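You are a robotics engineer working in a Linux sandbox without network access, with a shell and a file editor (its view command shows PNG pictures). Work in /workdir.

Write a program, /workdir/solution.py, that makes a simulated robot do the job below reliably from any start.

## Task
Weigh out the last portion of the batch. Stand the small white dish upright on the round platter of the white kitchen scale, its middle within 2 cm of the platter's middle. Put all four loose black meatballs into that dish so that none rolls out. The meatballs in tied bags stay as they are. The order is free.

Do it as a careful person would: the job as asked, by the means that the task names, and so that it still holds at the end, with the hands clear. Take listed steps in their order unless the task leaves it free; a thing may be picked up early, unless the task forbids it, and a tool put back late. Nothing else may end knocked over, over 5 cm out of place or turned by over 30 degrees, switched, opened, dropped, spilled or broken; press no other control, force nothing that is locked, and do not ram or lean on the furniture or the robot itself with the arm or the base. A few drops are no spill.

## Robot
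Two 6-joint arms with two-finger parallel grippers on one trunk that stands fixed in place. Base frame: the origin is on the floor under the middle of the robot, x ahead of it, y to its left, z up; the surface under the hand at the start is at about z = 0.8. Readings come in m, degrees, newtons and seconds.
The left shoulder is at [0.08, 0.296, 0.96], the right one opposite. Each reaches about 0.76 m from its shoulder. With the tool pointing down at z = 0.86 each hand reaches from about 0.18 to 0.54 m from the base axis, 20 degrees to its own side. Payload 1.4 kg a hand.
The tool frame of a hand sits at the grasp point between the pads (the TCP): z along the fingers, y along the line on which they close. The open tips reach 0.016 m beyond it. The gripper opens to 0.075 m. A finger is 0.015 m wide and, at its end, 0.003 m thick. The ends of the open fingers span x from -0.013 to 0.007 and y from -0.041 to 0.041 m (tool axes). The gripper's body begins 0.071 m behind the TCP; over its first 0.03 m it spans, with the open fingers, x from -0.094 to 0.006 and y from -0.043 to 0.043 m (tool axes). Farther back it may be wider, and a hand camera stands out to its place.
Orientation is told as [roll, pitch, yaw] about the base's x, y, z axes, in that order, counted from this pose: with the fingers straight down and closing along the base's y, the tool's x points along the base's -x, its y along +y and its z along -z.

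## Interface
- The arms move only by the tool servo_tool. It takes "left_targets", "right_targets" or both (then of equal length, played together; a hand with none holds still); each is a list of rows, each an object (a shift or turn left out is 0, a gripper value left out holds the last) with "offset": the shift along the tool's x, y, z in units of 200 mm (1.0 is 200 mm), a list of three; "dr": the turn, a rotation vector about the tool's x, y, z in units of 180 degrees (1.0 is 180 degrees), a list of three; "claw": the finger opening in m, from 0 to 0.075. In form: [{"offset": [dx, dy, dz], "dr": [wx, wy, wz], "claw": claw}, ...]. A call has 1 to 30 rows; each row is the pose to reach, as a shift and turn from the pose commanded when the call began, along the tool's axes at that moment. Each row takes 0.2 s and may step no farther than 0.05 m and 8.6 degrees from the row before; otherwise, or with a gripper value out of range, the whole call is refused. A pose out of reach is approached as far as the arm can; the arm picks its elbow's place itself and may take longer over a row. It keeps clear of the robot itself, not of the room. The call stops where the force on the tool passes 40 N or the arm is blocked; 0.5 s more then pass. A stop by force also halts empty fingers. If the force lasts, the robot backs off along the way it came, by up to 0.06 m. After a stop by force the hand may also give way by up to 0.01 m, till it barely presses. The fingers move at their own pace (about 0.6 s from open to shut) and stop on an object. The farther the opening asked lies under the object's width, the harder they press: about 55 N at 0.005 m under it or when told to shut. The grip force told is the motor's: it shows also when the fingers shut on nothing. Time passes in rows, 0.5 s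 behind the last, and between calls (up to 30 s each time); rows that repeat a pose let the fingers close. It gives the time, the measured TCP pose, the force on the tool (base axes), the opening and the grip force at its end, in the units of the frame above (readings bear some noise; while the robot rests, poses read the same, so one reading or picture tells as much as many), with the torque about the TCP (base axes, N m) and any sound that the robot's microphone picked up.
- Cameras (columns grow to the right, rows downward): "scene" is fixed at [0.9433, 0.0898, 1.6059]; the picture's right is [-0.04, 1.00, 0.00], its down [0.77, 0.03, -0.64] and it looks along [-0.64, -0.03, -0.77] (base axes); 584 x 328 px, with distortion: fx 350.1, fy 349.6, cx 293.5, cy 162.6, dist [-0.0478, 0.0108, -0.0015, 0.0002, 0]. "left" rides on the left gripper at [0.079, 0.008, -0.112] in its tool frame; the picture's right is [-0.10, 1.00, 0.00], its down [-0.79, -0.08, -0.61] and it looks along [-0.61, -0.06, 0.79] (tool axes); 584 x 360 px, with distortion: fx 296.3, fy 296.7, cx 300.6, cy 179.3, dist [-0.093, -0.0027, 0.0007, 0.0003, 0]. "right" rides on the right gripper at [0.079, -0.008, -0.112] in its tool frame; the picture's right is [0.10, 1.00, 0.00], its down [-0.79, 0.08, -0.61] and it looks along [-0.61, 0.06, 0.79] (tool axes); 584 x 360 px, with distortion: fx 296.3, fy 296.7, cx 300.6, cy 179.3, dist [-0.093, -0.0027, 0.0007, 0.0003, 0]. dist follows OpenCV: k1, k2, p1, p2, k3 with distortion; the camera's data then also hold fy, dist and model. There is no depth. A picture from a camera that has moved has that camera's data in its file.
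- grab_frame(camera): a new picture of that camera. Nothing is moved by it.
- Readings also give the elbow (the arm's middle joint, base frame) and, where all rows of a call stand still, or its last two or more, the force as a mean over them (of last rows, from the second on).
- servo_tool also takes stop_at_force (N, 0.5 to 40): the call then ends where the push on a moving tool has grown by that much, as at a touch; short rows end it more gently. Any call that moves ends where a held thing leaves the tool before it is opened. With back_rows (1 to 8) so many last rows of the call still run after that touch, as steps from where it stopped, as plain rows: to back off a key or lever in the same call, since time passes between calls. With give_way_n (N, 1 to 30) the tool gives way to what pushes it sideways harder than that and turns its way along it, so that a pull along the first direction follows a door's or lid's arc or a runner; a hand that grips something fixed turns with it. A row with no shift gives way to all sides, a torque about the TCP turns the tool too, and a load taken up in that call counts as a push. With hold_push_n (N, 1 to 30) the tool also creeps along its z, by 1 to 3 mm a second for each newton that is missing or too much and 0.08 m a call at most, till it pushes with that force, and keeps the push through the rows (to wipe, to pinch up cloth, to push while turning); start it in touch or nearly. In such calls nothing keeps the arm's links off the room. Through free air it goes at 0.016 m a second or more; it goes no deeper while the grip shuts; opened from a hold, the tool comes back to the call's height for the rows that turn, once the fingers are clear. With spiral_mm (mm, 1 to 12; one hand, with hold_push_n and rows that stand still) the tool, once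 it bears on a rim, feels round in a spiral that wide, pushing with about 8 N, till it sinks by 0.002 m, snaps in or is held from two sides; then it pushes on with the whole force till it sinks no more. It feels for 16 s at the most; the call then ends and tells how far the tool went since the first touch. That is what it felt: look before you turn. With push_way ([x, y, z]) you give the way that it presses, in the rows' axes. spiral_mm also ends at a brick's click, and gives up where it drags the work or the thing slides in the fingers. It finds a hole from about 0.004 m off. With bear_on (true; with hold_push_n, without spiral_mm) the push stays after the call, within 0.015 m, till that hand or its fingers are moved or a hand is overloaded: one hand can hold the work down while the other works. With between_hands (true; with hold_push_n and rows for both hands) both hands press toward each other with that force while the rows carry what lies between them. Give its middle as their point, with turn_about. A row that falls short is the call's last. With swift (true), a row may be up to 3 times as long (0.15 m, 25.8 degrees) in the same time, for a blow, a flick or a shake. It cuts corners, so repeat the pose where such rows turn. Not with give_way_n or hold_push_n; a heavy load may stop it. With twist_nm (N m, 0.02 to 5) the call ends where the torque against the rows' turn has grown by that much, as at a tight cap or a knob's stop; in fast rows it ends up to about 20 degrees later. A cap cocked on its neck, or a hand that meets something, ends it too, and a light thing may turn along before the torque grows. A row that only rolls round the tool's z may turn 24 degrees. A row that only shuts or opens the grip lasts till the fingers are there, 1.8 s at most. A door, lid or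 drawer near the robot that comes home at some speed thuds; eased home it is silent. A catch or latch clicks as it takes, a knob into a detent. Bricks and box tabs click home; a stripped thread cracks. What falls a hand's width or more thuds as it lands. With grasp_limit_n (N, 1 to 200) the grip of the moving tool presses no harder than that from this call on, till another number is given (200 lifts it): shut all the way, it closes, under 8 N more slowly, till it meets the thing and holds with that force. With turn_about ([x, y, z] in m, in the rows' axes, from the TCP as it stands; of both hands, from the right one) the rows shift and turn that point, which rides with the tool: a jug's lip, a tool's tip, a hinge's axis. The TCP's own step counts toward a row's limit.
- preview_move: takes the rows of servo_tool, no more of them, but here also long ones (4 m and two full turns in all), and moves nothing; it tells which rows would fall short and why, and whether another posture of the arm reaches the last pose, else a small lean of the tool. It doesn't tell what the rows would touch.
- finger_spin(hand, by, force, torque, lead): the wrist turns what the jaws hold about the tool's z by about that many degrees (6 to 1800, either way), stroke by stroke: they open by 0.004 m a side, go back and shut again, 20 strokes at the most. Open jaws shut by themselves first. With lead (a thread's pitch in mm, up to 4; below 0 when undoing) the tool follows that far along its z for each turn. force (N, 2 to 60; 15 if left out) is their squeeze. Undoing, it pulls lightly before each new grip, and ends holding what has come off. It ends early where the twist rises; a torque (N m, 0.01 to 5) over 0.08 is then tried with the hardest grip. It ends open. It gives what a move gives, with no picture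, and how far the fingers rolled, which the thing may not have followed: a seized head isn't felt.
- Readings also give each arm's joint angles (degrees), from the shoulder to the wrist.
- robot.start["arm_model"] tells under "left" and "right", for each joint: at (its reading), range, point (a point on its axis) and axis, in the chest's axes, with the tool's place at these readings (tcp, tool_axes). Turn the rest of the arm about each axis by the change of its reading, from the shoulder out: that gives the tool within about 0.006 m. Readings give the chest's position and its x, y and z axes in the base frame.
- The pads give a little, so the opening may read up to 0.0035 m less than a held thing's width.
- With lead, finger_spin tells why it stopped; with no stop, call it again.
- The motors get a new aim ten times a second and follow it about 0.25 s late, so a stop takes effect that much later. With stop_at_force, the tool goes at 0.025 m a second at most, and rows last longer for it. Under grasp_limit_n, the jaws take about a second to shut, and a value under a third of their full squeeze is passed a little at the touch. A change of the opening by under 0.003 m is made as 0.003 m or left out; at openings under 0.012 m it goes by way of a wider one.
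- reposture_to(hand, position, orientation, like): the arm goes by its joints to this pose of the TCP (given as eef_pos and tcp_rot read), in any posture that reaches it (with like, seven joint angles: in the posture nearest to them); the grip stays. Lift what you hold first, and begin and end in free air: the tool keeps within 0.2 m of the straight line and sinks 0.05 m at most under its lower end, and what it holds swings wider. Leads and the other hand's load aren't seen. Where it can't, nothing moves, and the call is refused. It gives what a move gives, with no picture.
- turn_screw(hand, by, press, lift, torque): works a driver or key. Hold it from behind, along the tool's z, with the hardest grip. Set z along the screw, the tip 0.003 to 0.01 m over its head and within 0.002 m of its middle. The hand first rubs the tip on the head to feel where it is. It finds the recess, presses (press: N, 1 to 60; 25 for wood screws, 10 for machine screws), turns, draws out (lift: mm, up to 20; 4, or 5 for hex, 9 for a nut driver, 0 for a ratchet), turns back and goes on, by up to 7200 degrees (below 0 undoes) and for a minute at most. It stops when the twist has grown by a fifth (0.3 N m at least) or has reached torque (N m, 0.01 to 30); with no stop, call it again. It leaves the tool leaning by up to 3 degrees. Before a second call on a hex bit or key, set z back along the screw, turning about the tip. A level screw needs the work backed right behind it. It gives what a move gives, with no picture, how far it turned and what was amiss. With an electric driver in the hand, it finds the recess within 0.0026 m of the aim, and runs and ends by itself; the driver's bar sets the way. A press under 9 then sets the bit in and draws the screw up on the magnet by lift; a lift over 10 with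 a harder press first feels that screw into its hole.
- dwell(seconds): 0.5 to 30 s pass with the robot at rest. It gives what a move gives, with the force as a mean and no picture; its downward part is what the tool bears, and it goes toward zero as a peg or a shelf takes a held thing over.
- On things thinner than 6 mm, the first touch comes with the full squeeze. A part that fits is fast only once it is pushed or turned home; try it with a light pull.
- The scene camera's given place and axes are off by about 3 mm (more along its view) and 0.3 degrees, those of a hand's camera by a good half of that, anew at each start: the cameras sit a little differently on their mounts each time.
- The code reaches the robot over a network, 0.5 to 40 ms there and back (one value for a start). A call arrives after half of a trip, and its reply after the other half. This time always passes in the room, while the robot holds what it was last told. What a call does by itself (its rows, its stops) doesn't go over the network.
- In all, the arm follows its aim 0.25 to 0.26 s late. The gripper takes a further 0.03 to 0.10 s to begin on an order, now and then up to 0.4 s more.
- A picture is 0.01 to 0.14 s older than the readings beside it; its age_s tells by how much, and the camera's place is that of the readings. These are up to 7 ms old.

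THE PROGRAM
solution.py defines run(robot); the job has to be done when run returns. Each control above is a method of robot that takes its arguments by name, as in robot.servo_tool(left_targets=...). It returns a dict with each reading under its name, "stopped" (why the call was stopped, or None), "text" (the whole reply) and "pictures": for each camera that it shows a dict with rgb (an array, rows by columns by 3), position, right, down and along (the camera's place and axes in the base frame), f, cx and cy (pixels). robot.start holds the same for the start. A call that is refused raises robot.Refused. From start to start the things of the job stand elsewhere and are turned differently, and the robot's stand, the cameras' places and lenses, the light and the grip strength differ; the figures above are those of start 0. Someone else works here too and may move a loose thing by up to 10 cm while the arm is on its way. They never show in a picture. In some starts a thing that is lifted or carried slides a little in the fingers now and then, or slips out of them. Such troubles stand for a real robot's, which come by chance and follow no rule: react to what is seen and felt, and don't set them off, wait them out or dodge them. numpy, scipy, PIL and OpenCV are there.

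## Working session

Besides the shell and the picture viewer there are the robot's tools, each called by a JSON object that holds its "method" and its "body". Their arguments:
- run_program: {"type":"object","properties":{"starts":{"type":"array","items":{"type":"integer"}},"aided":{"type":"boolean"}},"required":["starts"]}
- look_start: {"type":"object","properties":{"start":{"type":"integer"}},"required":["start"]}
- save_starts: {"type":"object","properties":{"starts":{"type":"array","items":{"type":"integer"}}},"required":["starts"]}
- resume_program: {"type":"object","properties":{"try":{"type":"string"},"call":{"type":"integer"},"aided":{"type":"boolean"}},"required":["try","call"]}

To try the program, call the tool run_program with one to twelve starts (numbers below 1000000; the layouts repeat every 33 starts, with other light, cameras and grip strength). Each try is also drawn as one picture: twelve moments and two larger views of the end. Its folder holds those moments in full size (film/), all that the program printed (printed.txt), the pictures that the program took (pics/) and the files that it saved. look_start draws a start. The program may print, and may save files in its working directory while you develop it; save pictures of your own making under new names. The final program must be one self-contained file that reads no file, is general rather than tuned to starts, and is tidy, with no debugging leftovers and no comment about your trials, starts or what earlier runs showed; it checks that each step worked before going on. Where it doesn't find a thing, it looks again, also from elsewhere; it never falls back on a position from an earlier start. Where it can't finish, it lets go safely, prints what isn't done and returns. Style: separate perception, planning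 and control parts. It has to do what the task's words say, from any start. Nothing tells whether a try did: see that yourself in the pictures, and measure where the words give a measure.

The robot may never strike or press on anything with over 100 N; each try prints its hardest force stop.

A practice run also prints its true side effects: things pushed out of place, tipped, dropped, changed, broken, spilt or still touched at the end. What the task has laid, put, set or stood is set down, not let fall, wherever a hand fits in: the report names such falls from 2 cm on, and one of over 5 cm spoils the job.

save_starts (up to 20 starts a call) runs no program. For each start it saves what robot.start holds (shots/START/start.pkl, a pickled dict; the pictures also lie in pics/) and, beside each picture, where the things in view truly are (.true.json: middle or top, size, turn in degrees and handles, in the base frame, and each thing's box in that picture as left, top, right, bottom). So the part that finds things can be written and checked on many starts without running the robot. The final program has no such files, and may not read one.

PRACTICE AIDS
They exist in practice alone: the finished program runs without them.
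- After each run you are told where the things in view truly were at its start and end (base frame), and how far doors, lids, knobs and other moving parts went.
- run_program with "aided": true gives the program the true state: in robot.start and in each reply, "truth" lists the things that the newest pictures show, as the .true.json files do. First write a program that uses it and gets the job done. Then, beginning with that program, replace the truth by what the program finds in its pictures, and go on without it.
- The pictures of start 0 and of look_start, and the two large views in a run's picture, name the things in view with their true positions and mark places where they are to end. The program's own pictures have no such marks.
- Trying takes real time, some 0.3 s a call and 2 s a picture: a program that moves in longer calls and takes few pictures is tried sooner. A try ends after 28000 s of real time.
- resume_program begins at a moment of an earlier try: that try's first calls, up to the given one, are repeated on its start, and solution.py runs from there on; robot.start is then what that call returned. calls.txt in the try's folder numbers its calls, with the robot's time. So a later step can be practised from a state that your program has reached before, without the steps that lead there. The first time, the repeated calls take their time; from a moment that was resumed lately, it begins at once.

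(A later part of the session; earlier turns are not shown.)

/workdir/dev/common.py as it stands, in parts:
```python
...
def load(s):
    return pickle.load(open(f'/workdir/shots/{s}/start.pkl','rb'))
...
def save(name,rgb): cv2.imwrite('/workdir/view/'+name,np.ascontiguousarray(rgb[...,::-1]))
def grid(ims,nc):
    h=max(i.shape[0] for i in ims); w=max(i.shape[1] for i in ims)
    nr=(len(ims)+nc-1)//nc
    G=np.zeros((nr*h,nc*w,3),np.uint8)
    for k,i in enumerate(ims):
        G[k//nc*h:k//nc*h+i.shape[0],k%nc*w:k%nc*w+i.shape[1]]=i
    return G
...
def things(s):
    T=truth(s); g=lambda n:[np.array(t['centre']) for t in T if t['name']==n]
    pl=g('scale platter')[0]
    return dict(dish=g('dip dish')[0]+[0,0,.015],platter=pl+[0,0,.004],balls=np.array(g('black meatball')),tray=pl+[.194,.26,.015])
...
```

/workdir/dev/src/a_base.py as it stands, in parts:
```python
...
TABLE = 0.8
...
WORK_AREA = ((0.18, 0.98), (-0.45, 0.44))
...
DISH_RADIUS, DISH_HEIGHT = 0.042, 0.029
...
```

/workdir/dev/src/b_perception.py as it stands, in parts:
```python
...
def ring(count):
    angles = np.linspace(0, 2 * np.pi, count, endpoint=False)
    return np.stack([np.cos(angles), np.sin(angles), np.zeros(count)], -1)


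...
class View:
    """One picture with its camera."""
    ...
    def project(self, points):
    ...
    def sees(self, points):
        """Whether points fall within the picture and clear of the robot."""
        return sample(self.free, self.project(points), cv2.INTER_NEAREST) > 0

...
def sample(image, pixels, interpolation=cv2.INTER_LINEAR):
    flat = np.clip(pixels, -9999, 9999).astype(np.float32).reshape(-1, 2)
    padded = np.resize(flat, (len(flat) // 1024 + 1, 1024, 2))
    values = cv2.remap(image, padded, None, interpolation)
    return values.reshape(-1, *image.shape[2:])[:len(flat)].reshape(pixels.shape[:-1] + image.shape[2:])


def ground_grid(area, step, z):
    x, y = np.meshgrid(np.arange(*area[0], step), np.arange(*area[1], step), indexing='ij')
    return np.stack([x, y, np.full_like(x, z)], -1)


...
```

```bash
cd /workdir; cat dev/ba.py; cat solution.py; nproc; free -g
```

```text
from common import *; from cam import *; from kin import *
from scipy.ndimage import map_coordinates
from scipy.optimize import least_squares
import copy,sys
np.set_printoptions(precision=2,suppress=True,linewidth=170)
G0=dict(ta=.1625,tb=.11,tr=.035,tz=.847,tyaw=-3.,tx=0.,ty=0.,ia=.15,ib=.0975,ir=.025,iz=.846,m0=.477,m1=.477,s0=-.128,s1=-.103,sz=.828,pr=.0685,pz=.837,dr=.042,dz=.8295)
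def tang(P,closed=True):
    t=np.roll(P,-1,0)-np.roll(P,1,0) if closed else np.gradient(P,axis=0)
    return t/np.linalg.norm(t,axis=1)[:,None]
def model(G,T):
    o=T['platter']-[.465,-.08,.838]; out=[]
    c=T['tray']+[G['tx'],G['ty'],0]
    def add(P,sign,closed,k): t=tang(P,closed); out.append((P,np.c_[t[:,1],-t[:,0],0*t[:,0]],np.full(len(P),sign),np.full(len(P),k)))
    add(rrect((c[0],c[1],G['tz']),np.radians(G['tyaw']),G['ta'],G['tb'],G['tr'],.006),1,True,0)
    add(rrect((c[0],c[1],G['iz']),np.radians(G['tyaw']),G['ia'],G['ib'],G['ir'],.012),0,True,1)
    for y in (np.linspace(-.4,-.19,20),np.linspace(.01,.39,40)):
        add(np.c_[np.interp(y,[-.4,.4],[G['m0'],G['m1']]),y,.8+0*y]+o,1,False,2)
    y=np.linspace(-.07,.07,20); p=T['platter']
    add(np.c_[p[0]+G['s0']+0*y,p[1]+y,G['sz']+0*y],1,False,3); add(np.c_[p[0]+G['s1']+0*y,p[1]+y,G['sz']+0*y],-1,False,3)
    add(circle((p[0],p[1],G['pz']),G['pr'],60),1,True,4)
    add(circle((*T['dish'][:2],G['dz']),G['dr'],50),0,True,5)
    return [np.concatenate(x) for x in zip(*out)]
MASK=np.zeros((360,584),np.uint8)
cv2.fillPoly(MASK,[np.array([(219,135),(234,155),(234,297),(296,294),(296,266),(378,256),(364,135),(374,122),(484,212),(520,265),(460,360),(160,360),(94,272),(108,248)])],1)
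def moved(v,x,piv):
    w=copy.copy(v); r=rv(x[3:]); w.pos=piv+x[:3]+r@(v.pos-piv); w.R=r@v.R; return w
def visible(v,P):
    uv=v.project(P); z=(P-v.pos)@v.R[:,2]; ok=(z>.03)&(uv[:,0]>3)&(uv[:,0]<580)&(uv[:,1]>3)&(uv[:,1]<356)
    u=np.clip(uv,0,[583,359]).astype(int); return ok&(MASK[u[:,1],u[:,0]]==0)
def normals(v,P,N):
    uv=v.project(P); t=v.project(P+1e-3*np.c_[-N[:,1],N[:,0],N[:,2]])-uv; n=np.c_[t[:,1],-t[:,0]]; n/=np.linalg.norm(n,axis=1)[:,None]+1e-9
    return uv,n*np.sign(np.sum(n*(v.project(P+1e-3*N)-uv),1))[:,None]
def grads(v,s):
    g=np.log(cv2.GaussianBlur(v.rgb.astype(np.float32).mean(2),(0,0),s)+15); return cv2.Sobel(g,-1,1,0,scale=s/8),cv2.Sobel(g,-1,0,1,scale=s/8)
SIG=np.r_[[.01]*3,np.radians([3,3,3])]
def coarse(v,piv,M,rng):
    P,N,S,K=M; ok=visible(v,P); P,N,S=P[ok],N[ok],S[ok]; _,n=normals(v,P,N)
    mu=np.zeros(6); C=np.diag(SIG**2)
    for s in (6,5,4,3,3,2,2,1.5,1.5,1):
        gx,gy=grads(v,s); X=rng.multivariate_normal(mu,C,1500); X[0]=mu
        Rm=Rot.from_rotvec(X[:,3:]).as_matrix(); Q=np.einsum('kji,knj->kni',Rm,P[None]-piv-X[:,None,:3])+piv
        uv=v.project(Q).astype(np.float32); a=[cv2.remap(g,uv[...,0],uv[...,1],cv2.INTER_LINEAR) for g in(gx,gy)]
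        g=-(a[0]*n[:,0]+a[1]*n[:,1]); sc=np.where(S==0,.6*np.tanh(abs(g)/.08),np.tanh(g*S/.12)).sum(1)-1.0*((X/SIG)**2).sum(1)
        e=X[np.argsort(-sc)[:60]]; mu=e.mean(0); C=np.cov(e.T)*1.3
    return mu
def match(v,M,reach):
    P,N,S,K=M; i=np.where(visible(v,P))[0]; uv,n=normals(v,P[i],N[i]); gx,gy=grads(v,.8)
    d=np.arange(-reach,reach+.01,.25); q=(uv[:,None]+d[None,:,None]*n[:,None]).astype(np.float32)
    g=-(cv2.remap(gx,q[...,0],q[...,1],cv2.INTER_CUBIC)*n[:,:1]+cv2.remap(gy,q[...,0],q[...,1],cv2.INTER_CUBIC)*n[:,1:])
    g=np.where(S[i,None]==0,abs(g),g*S[i,None]); k=g.argmax(1); w=g.max(1); ok=(k>0)&(k<len(d)-1)&(w>.02)
    return i[ok],(uv+d[k][:,None]*n)[ok],n[ok],np.tanh(w[ok]/.08)
def res(v,x,piv,P,m): return np.sum((moved(v,x,piv).project(P[m[0]])-m[1])*m[2],1)*m[3]
def refine(f,M,reaches=(6,4,3)):
    for reach in reaches:
        f['m']=m=match(moved(f['v'],f['x'],f['p']),M,reach)
        r=least_squares(lambda x:np.r_[res(f['v'],x,f['p'],M[0],m),x/SIG*.7],f['x'],loss='cauchy',f_scale=1.,x_scale=SIG); f['x']=r.x; f['sd']=np.sqrt(np.diag(np.linalg.inv(r.jac.T@r.jac+np.diag(.01/SIG**2))))
if __name__=='__main__':
    rng=np.random.default_rng(0); F=[]; G=dict(G0)
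    for s in (4,6,8,11):
        T=things(s)
        for tag,cam,r,rd in pickle.load(open(f'../runs/005_start{s}/log.pkl','rb')):
            v=View(r['pictures'][cam]); p,R=pose_of(rd,'left'); f=dict(s=s,tag=tag,v=v,p=p,R=R,T=T,q=np.array(rd['left_joint angles'])[[0,1,3,4,5,6]])
            M=model(G,T); f['x']=coarse(v,p,M,rng); refine(f,M); F.append(f)
    keys=list(G); sc=np.array([1. if k=='tyaw' else .005 for k in keys]); g0=np.array([G0[k] for k in keys])
    for it in range(6):
        g=np.array([G[k] for k in keys]); H=np.diag(9/sc**2); b=9*(g-g0)/sc**2
        for f in F:
            fun=lambda g,x:res(f['v'],x,f['p'],model(dict(zip(keys,g)),f['T'])[0],f['m']); r0=fun(g,f['x']); w=1/np.sqrt(1+r0**2)
            Jg=np.array([(fun(g+np.eye(len(g))[k]*sc*.01,f['x'])-r0)/(sc[k]*.01) for k in range(len(g))]).T*w[:,None]
            Jx=np.array([(fun(g,f['x']+np.eye(6)[k]*1e-5)-r0)/1e-5 for k in range(6)]).T*w[:,None]
            A=np.linalg.inv(Jx.T@Jx+np.diag(.5/SIG**2)); B=Jg.T@Jx; H+=Jg.T@Jg-B@A@B.T; b+=Jg.T@(r0*w)-B@A@(Jx.T@(r0*w)+.5*f['x']/SIG**2)
        G=dict(zip(keys,g-np.linalg.solve(H,b)))
        for f in F: refine(f,model(G,f['T']),(4,3))
    print({k:round(float(x),4) for k,x in G.items()})
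    for f in F: print(f['s'],'%5s'%f['tag'],np.round(f['x'][:3]*1e3,1),np.round(np.degrees(f['x'][3:]),1),' sd %.1f %.1f'%(f['sd'][:3].max()*1e3,np.degrees(f['sd'][3:].max())),len(f['m'][0]),'%.2f'%np.median(abs(res(f['v'],f['x'],f['p'],model(G,f['T'])[0],f['m']))))
    pickle.dump((G,F),open('ba.pkl','wb'))
import numpy as np, cv2, time
from scipy.spatial.transform import Rotation as Rot
DOWN = np.diag([-1.0, 1.0, -1.0])
def rv(v): return cv2.Rodrigues(np.asarray(v, float))[0]
def logr(R): return Rot.from_matrix(R).as_rotvec()
def Rz(a): return rv([0, 0, np.radians(a)])
def Ry(a): return rv([0, np.radians(a), 0])
def Rx(a): return rv([np.radians(a), 0, 0])
def pose_of(r, hand):
    return np.array(r[hand + '_eef_pos'], float), Rot.from_euler('xyz', r[hand + '_tcp_rot'], degrees=True).as_matrix() @ DOWN
def tool_R(az, pitch, roll=0.0):
    return Rz(az) @ Ry(-pitch) @ DOWN @ Rz(roll)
class Kin:
    def __init__(s, start, hand):
        m = start['arm_model'][hand]
        use = [i for i, a in enumerate(m['axis']) if np.linalg.norm(a) > .5]
        s.use = use
        C = np.array(start['chest axes'], float).T; c = np.array(start['chest position'])
        s.at = np.array(m['at'])[use]; s.range = np.array(m['range'])[use]
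        s.pt = np.array(m['point'])[use] @ C.T + c
        s.ax = np.array(m['axis'])[use] @ C.T; s.ax /= np.linalg.norm(s.ax, axis=1)[:, None]
        s.p0 = C @ np.array(m['tcp']) + c
        s.R0 = Rot.from_matrix(C @ np.array(m['tool_axes']).T).as_matrix()
    def fk(s, q):
        R = np.eye(3); t = np.zeros(3); A = []; P = []
        for a, p, d in zip(s.ax, s.pt, np.radians(q - s.at)):
            A.append(R @ a); P.append(R @ p + t)
            r = rv(a * d); t = t + R @ (p - r @ p); R = R @ r
        p = R @ s.p0 + t; A = np.array(A)
        return p, R @ s.R0, np.vstack([np.cross(A, p - np.array(P)).T, A.T]), np.array(P)
    def ik(s, p, R, q=None):
        q = np.array([0, 50, 70, 40, 90, 0.]) if q is None else q.copy()
        for _ in range(60):
            pp, RR, J, _ = s.fk(q)
            e = np.r_[p - pp, 0.2 * cv2.Rodrigues(R @ RR.T)[0].ravel()]
            if np.linalg.norm(e) < 2e-4: return q, True
            J = J * np.array([1, 1, 1, .2, .2, .2])[:, None]
            d = np.degrees(J.T @ np.linalg.solve(J @ J.T + 1e-5 * np.eye(6), e))
            q = np.clip(q + d * min(1, 15 / abs(d).max()), s.range[:, 0], s.range[:, 1]); q[2] = max(q[2], 15)
        return q, False
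import pickle
np.set_printoptions(precision=4,suppress=True,linewidth=170)
LOG=[]
class Hand:
    def __init__(s, robot, hand):
        s.robot, s.hand = robot, hand
        s.kin = Kin(robot.start, hand); s.take(robot.start); s.cp, s.cR = s.p.copy(), s.R.copy()
    def take(s, r):
        s.r = r; s.p, s.R = pose_of(r, s.hand); s.q = np.array(r[s.hand + '_joint angles'])[s.kin.use]
        s.F = np.array(r[s.hand + '_contact_force']); s.open = r[s.hand + '_opening']; s.grip = r[s.hand + '_grip_force']
    def cmd(s, p, R, claw=None, step=0.025, hold=1, **kw):
        d = s.cR.T @ (np.asarray(p) - s.cp); w = logr(s.cR.T @ R)
        n = int(max(1, np.ceil(np.linalg.norm(d) / step), np.ceil(np.degrees(np.linalg.norm(w)) / 7)))
        assert n + hold <= 30
        rows = [{'offset': list(d * min(1, (i + 1) / n) / .2), 'dr': list(w * min(1, (i + 1) / n) / np.pi)} for i in range(n + hold)]
        if claw is not None: rows[0]['claw'] = claw
        t = time.time()
        r = s.robot.servo_tool(**{s.hand + '_targets': rows}, **kw); s.take(r); s.cp, s.cR = np.array(p, float), R
        print(s.hand, 'cmd', s.cp, 'err mm', np.round((s.p - s.cp) * 1e3, 1), 'deg', np.round(np.degrees(logr(s.R @ R.T)), 1), 'F', s.F, 'open', s.open, s.grip, 'q', s.q, 't', r['time'], r['stopped'])
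        extra=[l for l in r['text'].split('\n') if not l.startswith(('time','left_','right_','chest','left joints allow','right joints allow'))]
        if extra: print('   TEXT',extra)
        return r
    def snap(s, cam, tag):
        r = s.robot.grab_frame(camera=cam); LOG.append((tag, cam, r, s.r)); return r
def dump(): pickle.dump(LOG, open('log.pkl', 'wb'))
def run(robot):
    L = Hand(robot, 'left'); rng=np.random.default_rng(1)
    T={}
    for t in robot.start['truth']: T.setdefault(t['name'],[]).append(np.array(t['centre']))
    pl=T['scale platter'][0]; dish=T['dip dish'][0]; off=pl-[.465,-.08,.834]
    J=[]; qc=[L.q.copy()]
    def go(P,th=None,daz=0,roll=0,tag=None):
        P=np.array(P,float); az=np.degrees(np.arctan2(P[1]-.3,P[0]-.06))+daz
        for t in range(th or 0,60):
            q,ok=L.kin.ik(P,tool_R(az,t,roll))
            if ok and q[2]>38: break
        q0=qc[0]; n=int(max(2,np.ceil(np.linalg.norm(P-L.cp)/.022),np.ceil(abs(q-q0).max()/5.5)))
        qs=[q0+(q-q0)*(i+1)/n for i in range(n)]+[q]
        for a in range(0,len(qs),28):
            rows=[]
            for x in qs[a:a+28]:
                p,R,_,_=L.kin.fk(x); rows.append({'offset':list(L.cR.T@(p-L.cp)/.2),'dr':list(logr(L.cR.T@R)/np.pi)})
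            r=robot.servo_tool(left_targets=rows); L.take(r); L.cp,L.cR=p,R
            if 'reach' in r['text'] or r['stopped']: print(r['text'])
        J.append((q0,q,L.q,{k:v for k,v in r.items() if k not in('truth','pictures')})); qc[0]=q
        if tag: L.snap('left',tag)
    try:
        if abs(robot.start['right_eef_pos'][1])<.2:
            Rr=Hand(robot,'right'); Rr.cmd([.3,-.32,1.02],tool_R(0,0))
        go([.38,.1,1.02],5,tag='a')
        go([dish[0]-.01,dish[1],.92],10,tag='dish')
        go([dish[0],dish[1]-.04,.90],10,daz=-20,roll=-70,tag='dishr')
        go(off+[.5,.14,.97],10,tag='t0')
        for k,b in enumerate([(.546,.17),(.575,.115),(.539,.229),(.588,.226)]):
            go(off+[b[0],b[1],.93],20,tag=f'b{k}h')
            go(off+[b[0]+.005,b[1]+(.015 if k==1 else 0),.895],24,tag=f'b{k}l')
        go(off+[.55,.15,.93],10,roll=70,tag='troll')
        go(off+[.44,.0,.97],15,tag='s0')
        go(off+[.465,-.08,.93],25,tag='s1')
        go(off+[.465,-.08,.89],25,tag='s2')
        go(off+[.44,-.05,.92],20,roll=80,tag='s3')
        go(off+[.44,-.05,.92],20,roll=-80,tag='s4')
        go(off+[.40,.1,.98],10,tag='end')
    finally:
        dump(); pickle.dump(J,open('joints.pkl','wb'))
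2
               total        used        free      shared  buff/cache   available
Mem:               3           0           3           0           0           3
Swap:              0           0           0
```

View /workdir/start0/pics/000_scene.png

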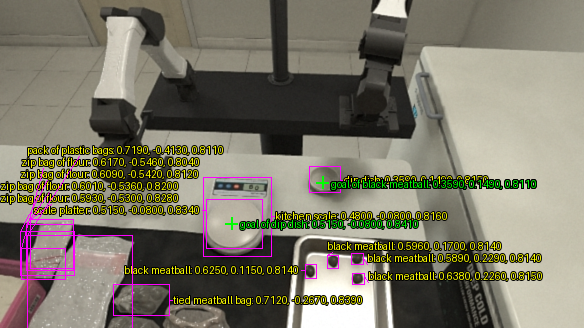

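```bash
cd /workdir/dev; cat errfit.py; cat > /tmp/a.py <<'E'
import sys; sys.path.insert(0,'/workdir/dev')
from common import *
L=pickle.load(open('/workdir/runs/005_start8/log.pkl','rb'))
print([l[0] for l in L])
save('tour8.png',grid([l[2]['pictures']['left']['rgb'] for l in L if l[0] in ('a','dish','dishr','t0','b0h','b0l','b3l','s1','s3')],3))
print(L[0][2]['pictures']['left'].keys()); print(L[0][3]['text'])
print(load(0)['arm_model']['left'])
E
python3 /tmp/a.py
```

```text
from ba import *
G,F=pickle.load(open('ba.pkl','rb'))
def basis(K,q,kind):
    p,R,J,P=K.fk(q); B=[J*np.pi/180]; sig=[[1,1.5,2,3,1.5,1.5]]
    if 'T' in kind: B.append(np.block([[R*1e-3,np.zeros((3,3))],[np.zeros((3,3)),R*np.pi/180]])); sig.append([2,2,2,.3,.3,.3])
    if 'S' in kind:
        h=lambda a,b:np.linalg.norm((a-b)[:2])*np.sign((a-b)[:2]@(p-P[0])[:2])
        B.append(np.c_[J[:,1]*(h(P[2],P[1])+h(P[4],P[1]))/2,J[:,2]*h(P[4],P[2]),J[:,3]*h(p,P[3])]*np.pi/180); sig.append([3,3,3])
    if 'B' in kind: B.append(np.block([[np.eye(3)*1e-3],[np.zeros((3,3))]])); sig.append([5,5,5])
    return np.hstack(B),np.concatenate(sig)
for kind in ('','T','TS','TB','TSB'):
  print('==',kind)
  for s in (4,6,8,11):
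    K=Kin(load(s),'left'); Fs=[f for f in F if f['s']==s and len(f['m'][0])>146]
    A=[];b=[]
    for f in Fs:
        B,sig=basis(K,f['q'],kind); w=1/np.r_[[.001]*3,np.radians([.3]*3)]; A.append(B*w[:,None]); b.append(f['x']*w)
    A=np.vstack(A); b=np.concatenate(b); x=np.linalg.solve(A.T@A+np.diag(1/sig**2),A.T@b); r=(b-A@x).reshape(-1,6)
    print(s,len(Fs),'rms mm',r[:,:3].std(0),'deg',r[:,3:].std(0)*.3,x)
    if kind=='TS' and s in(4,6):
        for f,e in zip(Fs,r): print('      ',f['tag'],e[:3],e[3:]*.3)
['a', 'dish', 'dishr', 't0', 'b0h', 'b0l', 'b1h', 'b1l', 'b2h', 'b2l', 'b3h', 'b3l', 'troll', 's0', 's1', 's2', 's3', 's4', 'end']
dict_keys(['position', 'right', 'down', 'along', 'f', 'cx', 'cy', 'fy', 'dist', 'model', 'age_s', 'rgb'])
time: 2.4
left_eef_pos: [0.3792, 0.1013, 1.0204]
left_tcp_rot: [-0.1, -7.5, -31.7]
left_contact_force: [2.4, -2.4, 1.7]
left_wrist_torque: [0.05, 0.05, 0.03]
left_opening: 0.075
left_grip_force: 0.1
left_joint angles: [31.9, 28.7, 0.0, 58.4, 85.5, 89.9, 0.2]
left_elbow: [0.1851, 0.2228, 1.1919]
right_eef_pos: [0.3939, -0.3032, 0.8842]
right_tcp_rot: [-0.4, 0.8, 0.0]
right_contact_force: [0.6, 0.3, 0.8]
right_wrist_torque: [0.03, -0.02, -0.02]
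right_opening: 0.075
right_grip_force: 0.0
right_joint angles: [-0.3, 26.9, 0.0, 93.4, 60.5, 90.4, -0.3]
right_elbow: [0.1988, -0.3011, 1.1951]
left joints allow a turn about the tool's z of: [120.0, -120.0]
chest position: [0.0, -0.0001, 0.9599]
chest axes: [[1.0, 0.0, 0.0], [0.0, 1.0, 0.0], [0.0, 0.0, 1.0]]
{'at': [12.77, 9.2, 0.0, 85.13, 85.48, 89.63, 12.79], 'range': [[-148.0, 173.0], [-88.0, 118.0], [0.0, 0.0], [2.0, 175.0], [-88.0, 88.0], [2.0, 178.0], [-118.0, 118.0]], 'point': [[0.06, 0.3, -0.0409], [0.0795, 0.2956, 0.0], [0.0795, 0.2956, 0.0], [0.1207, 0.2862, 0.2606], [0.3634, 0.2312, 0.3019], [0.4021, 0.2225, 0.228], [0.3637, 0.231, 0.1926]], 'axis': [[0.0, 0.0, -1.0], [0.221, 0.9753, 0.0], [0.0, 0.0, 0.0], [0.221, 0.9753, 0.0], [0.221, 0.9753, 0.0], [0.9753, -0.221, 0.0031], [-0.0016, 0.0071, 1.0]], 'slides': [False, False, False, False, False, False, False], 'tcp': [0.3199, 0.23, 0.0615], 'tool_axes': [[-1.0, -0.0004, -0.0016], [-0.0004, 1.0, -0.0071], [0.0016, -0.0071, -1.0]]}
```

View /workdir/view/tour8.png

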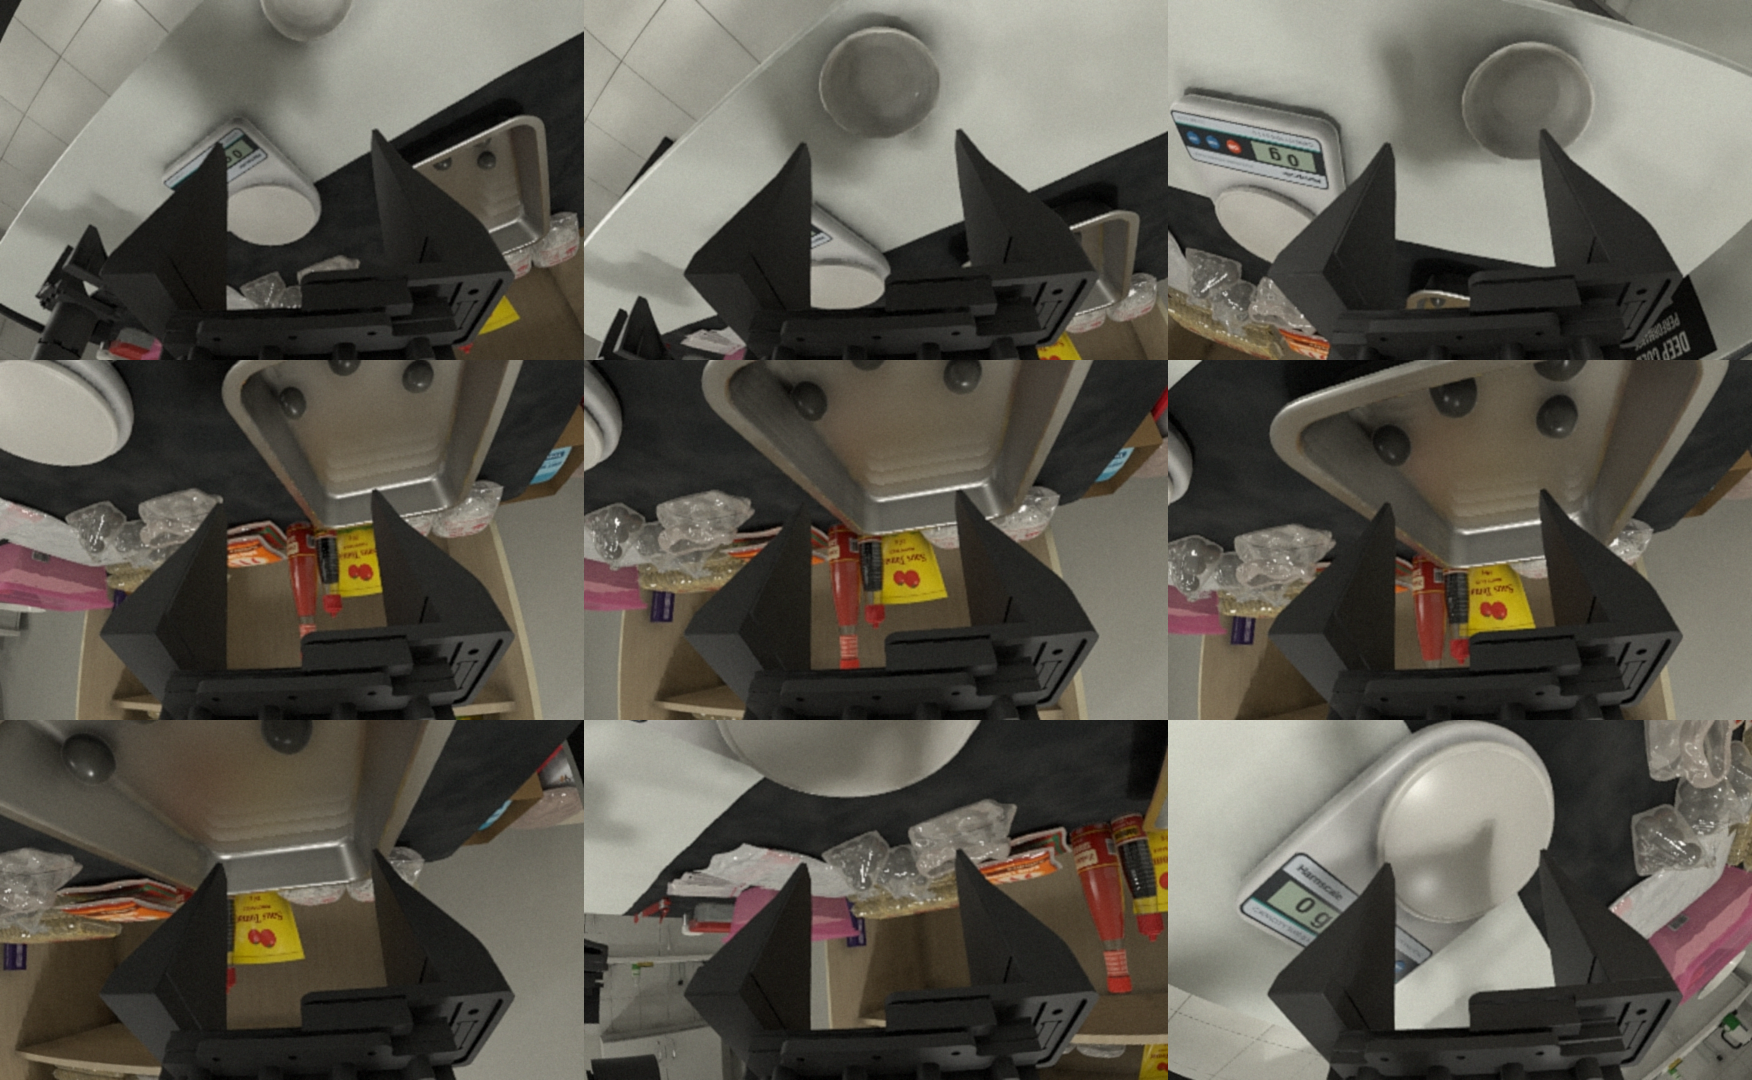

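```bash
cd /workdir/dev; cat > /tmp/a.py <<'E'
import sys; sys.path.insert(0,'/workdir/dev')
from common import *
exec(open('/workdir/dev/src/a_base.py').read()+open('/workdir/dev/src/b_perception.py').read())
ims=[]
for s in range(33):
    v=View(load(s)['pictures']['scene']); T=things(s); d=T['dish']
    g=ground_grid(((d[0]-.08,d[0]+.08),(d[1]-.08,d[1]+.08)),.001,.829)
    ims.append(sample(v.rgb,v.project(g))[:160,:160])
save('dishes.png',grid(ims,9))
E
python3 /tmp/a.py
```

```text
(no output)
```

View /workdir/view/dishes.png

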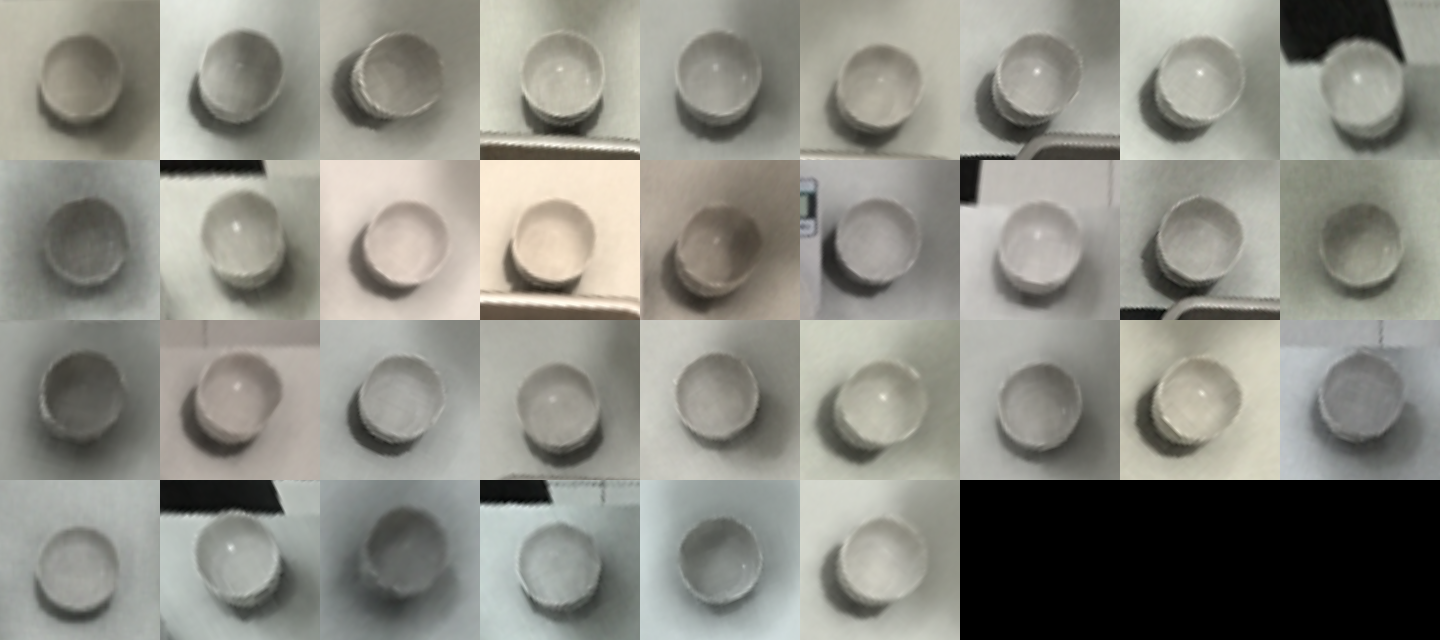

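```bash
cd /workdir/dev; cat > /tmp/a.py <<'E'
import sys,time; sys.path.insert(0,'/workdir/dev')
from common import *
exec(open('/workdir/dev/src/a_base.py').read()+open('/workdir/dev/src/b_perception.py').read())
def dish_scores(view,foot,eps=0.004,blur=.8,keep=12,mode=0):
    step=.002
    grid=ground_grid(WORK_AREA,step,foot+DISH_HEIGHT)
    flat = cv2.GaussianBlur(sample(view.light, view.project(grid)), (0, 0), blur)
    slope = (cv2.Sobel(flat, -1, 0, 1) + 1j * cv2.Sobel(flat, -1, 1, 0)) / 8 * view.sees(grid)
    slope=(slope/(np.abs(slope)+eps)).astype(np.complex64)
    votes=[]
    for n in ring(24):
        a=slope*np.complex64(n[0]-1j*n[1])
        inner=a.real-np.abs(a.imag); anyway=np.abs(a.real)-np.abs(a.imag)
        sh=lambda f,r: np.roll(f,tuple(-np.round(r*n[:2]/step).astype(int)),(0,1))
        if mode==0: votes.append(np.max([sh(anyway,r) for r in (.038,.04,.042,.044)],0))
        elif mode==1: votes.append(np.max([sh(inner,r) for r in (.037,.039,.041)],0))
        else: votes.append(.6*np.max([sh(inner,r) for r in (.037,.039,.041)],0)+.4*np.max([sh(anyway,r) for r in (.042,.044)],0))
    return grid,np.sort(votes,0)[:keep].mean(0)
V=[(View(load(s)['pictures']['scene']),things(s)) for s in range(33)]
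for kw in (dict(mode=0),dict(mode=1),dict(mode=2),dict(mode=2,keep=18),dict(mode=1,keep=18),dict(mode=2,keep=18,eps=.002)):
    out=[]
    for v,T in V:
        g,sc=dish_scores(v,TABLE,**kw); near=np.linalg.norm(g[...,:2]-T['dish'][:2],axis=-1)<.015
        out.append((sc[near].max(),sc[~near].max(),*g[np.unravel_index((sc*~near).argmax(),sc.shape)][:2]))
    out=np.array(out); m=out[:,0]-out[:,1]; k=np.argsort(m)[:5]
    print(kw,'true min %.2f med %.2f; false max %.2f med %.2f; wins %d'%(out[:,0].min(),np.median(out[:,0]),out[:,1].max(),np.median(out[:,1]),(m>0).sum()),k,m[k].round(2),out[k,2:].round(2).tolist())
ims=[]
for s in range(0,33,2):
    v,T=V[s]; d=T['platter']
    g=ground_grid(((d[0]-.17,d[0]+.12),(d[1]-.11,d[1]+.11)),.001,.8378)
    ims.append(sample(v.rgb,v.project(g))[:290,:220])
save('scales.png',grid(ims,6))
E
python3 /tmp/a.py
```

```text
{'mode': 0} true min 0.72 med 0.80; false max 0.77 med 0.67; wins 33 [29 20 25  7 14] [0.01 0.01 0.02 0.03 0.06] [[0.33, 0.23], [0.45, 0.14], [0.49, 0.18], [0.37, 0.1], [0.4, 0.09]]
{'mode': 1} true min -0.77 med 0.19; false max 0.55 med 0.27; wins 12 [ 8 32 23 14 30] [-1.   -0.82 -0.64 -0.54 -0.51] [[0.64, 0.24], [0.25, -0.28], [0.26, -0.25], [0.42, -0.04], [0.34, 0.21]]
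{'mode': 2} true min -0.17 med 0.32; false max 0.50 med 0.27; wins 20 [ 8 32 21 23 30] [-0.38 -0.22 -0.21 -0.2  -0.19] [[0.84, -0.22], [0.24, -0.28], [0.38, 0.24], [0.26, -0.25], [0.32, 0.2]]
{'mode': 2, 'keep': 18} true min 0.03 med 0.47; false max 0.61 med 0.40; wins 25 [ 8 23 32 30 15] [-0.32 -0.22 -0.21 -0.16 -0.12] [[0.63, 0.24], [0.26, -0.25], [0.25, -0.28], [0.32, 0.2], [0.24, 0.01]]
{'mode': 1, 'keep': 18} true min -0.42 med 0.40; false max 0.65 med 0.40; wins 15 [ 8 32 23 14 30] [-0.82 -0.64 -0.51 -0.35 -0.35] [[0.64, 0.24], [0.25, -0.28], [0.26, -0.25], [0.29, -0.33], [0.32, 0.2]]
{'mode': 2, 'keep': 18, 'eps': 0.002} true min 0.03 med 0.49; false max 0.64 med 0.43; wins 18 [ 8 32 23 30 14] [-0.34 -0.27 -0.25 -0.2  -0.14] [[0.63, 0.24], [0.24, -0.28], [0.26, -0.25], [0.32, 0.2], [0.29, -0.33]]
```

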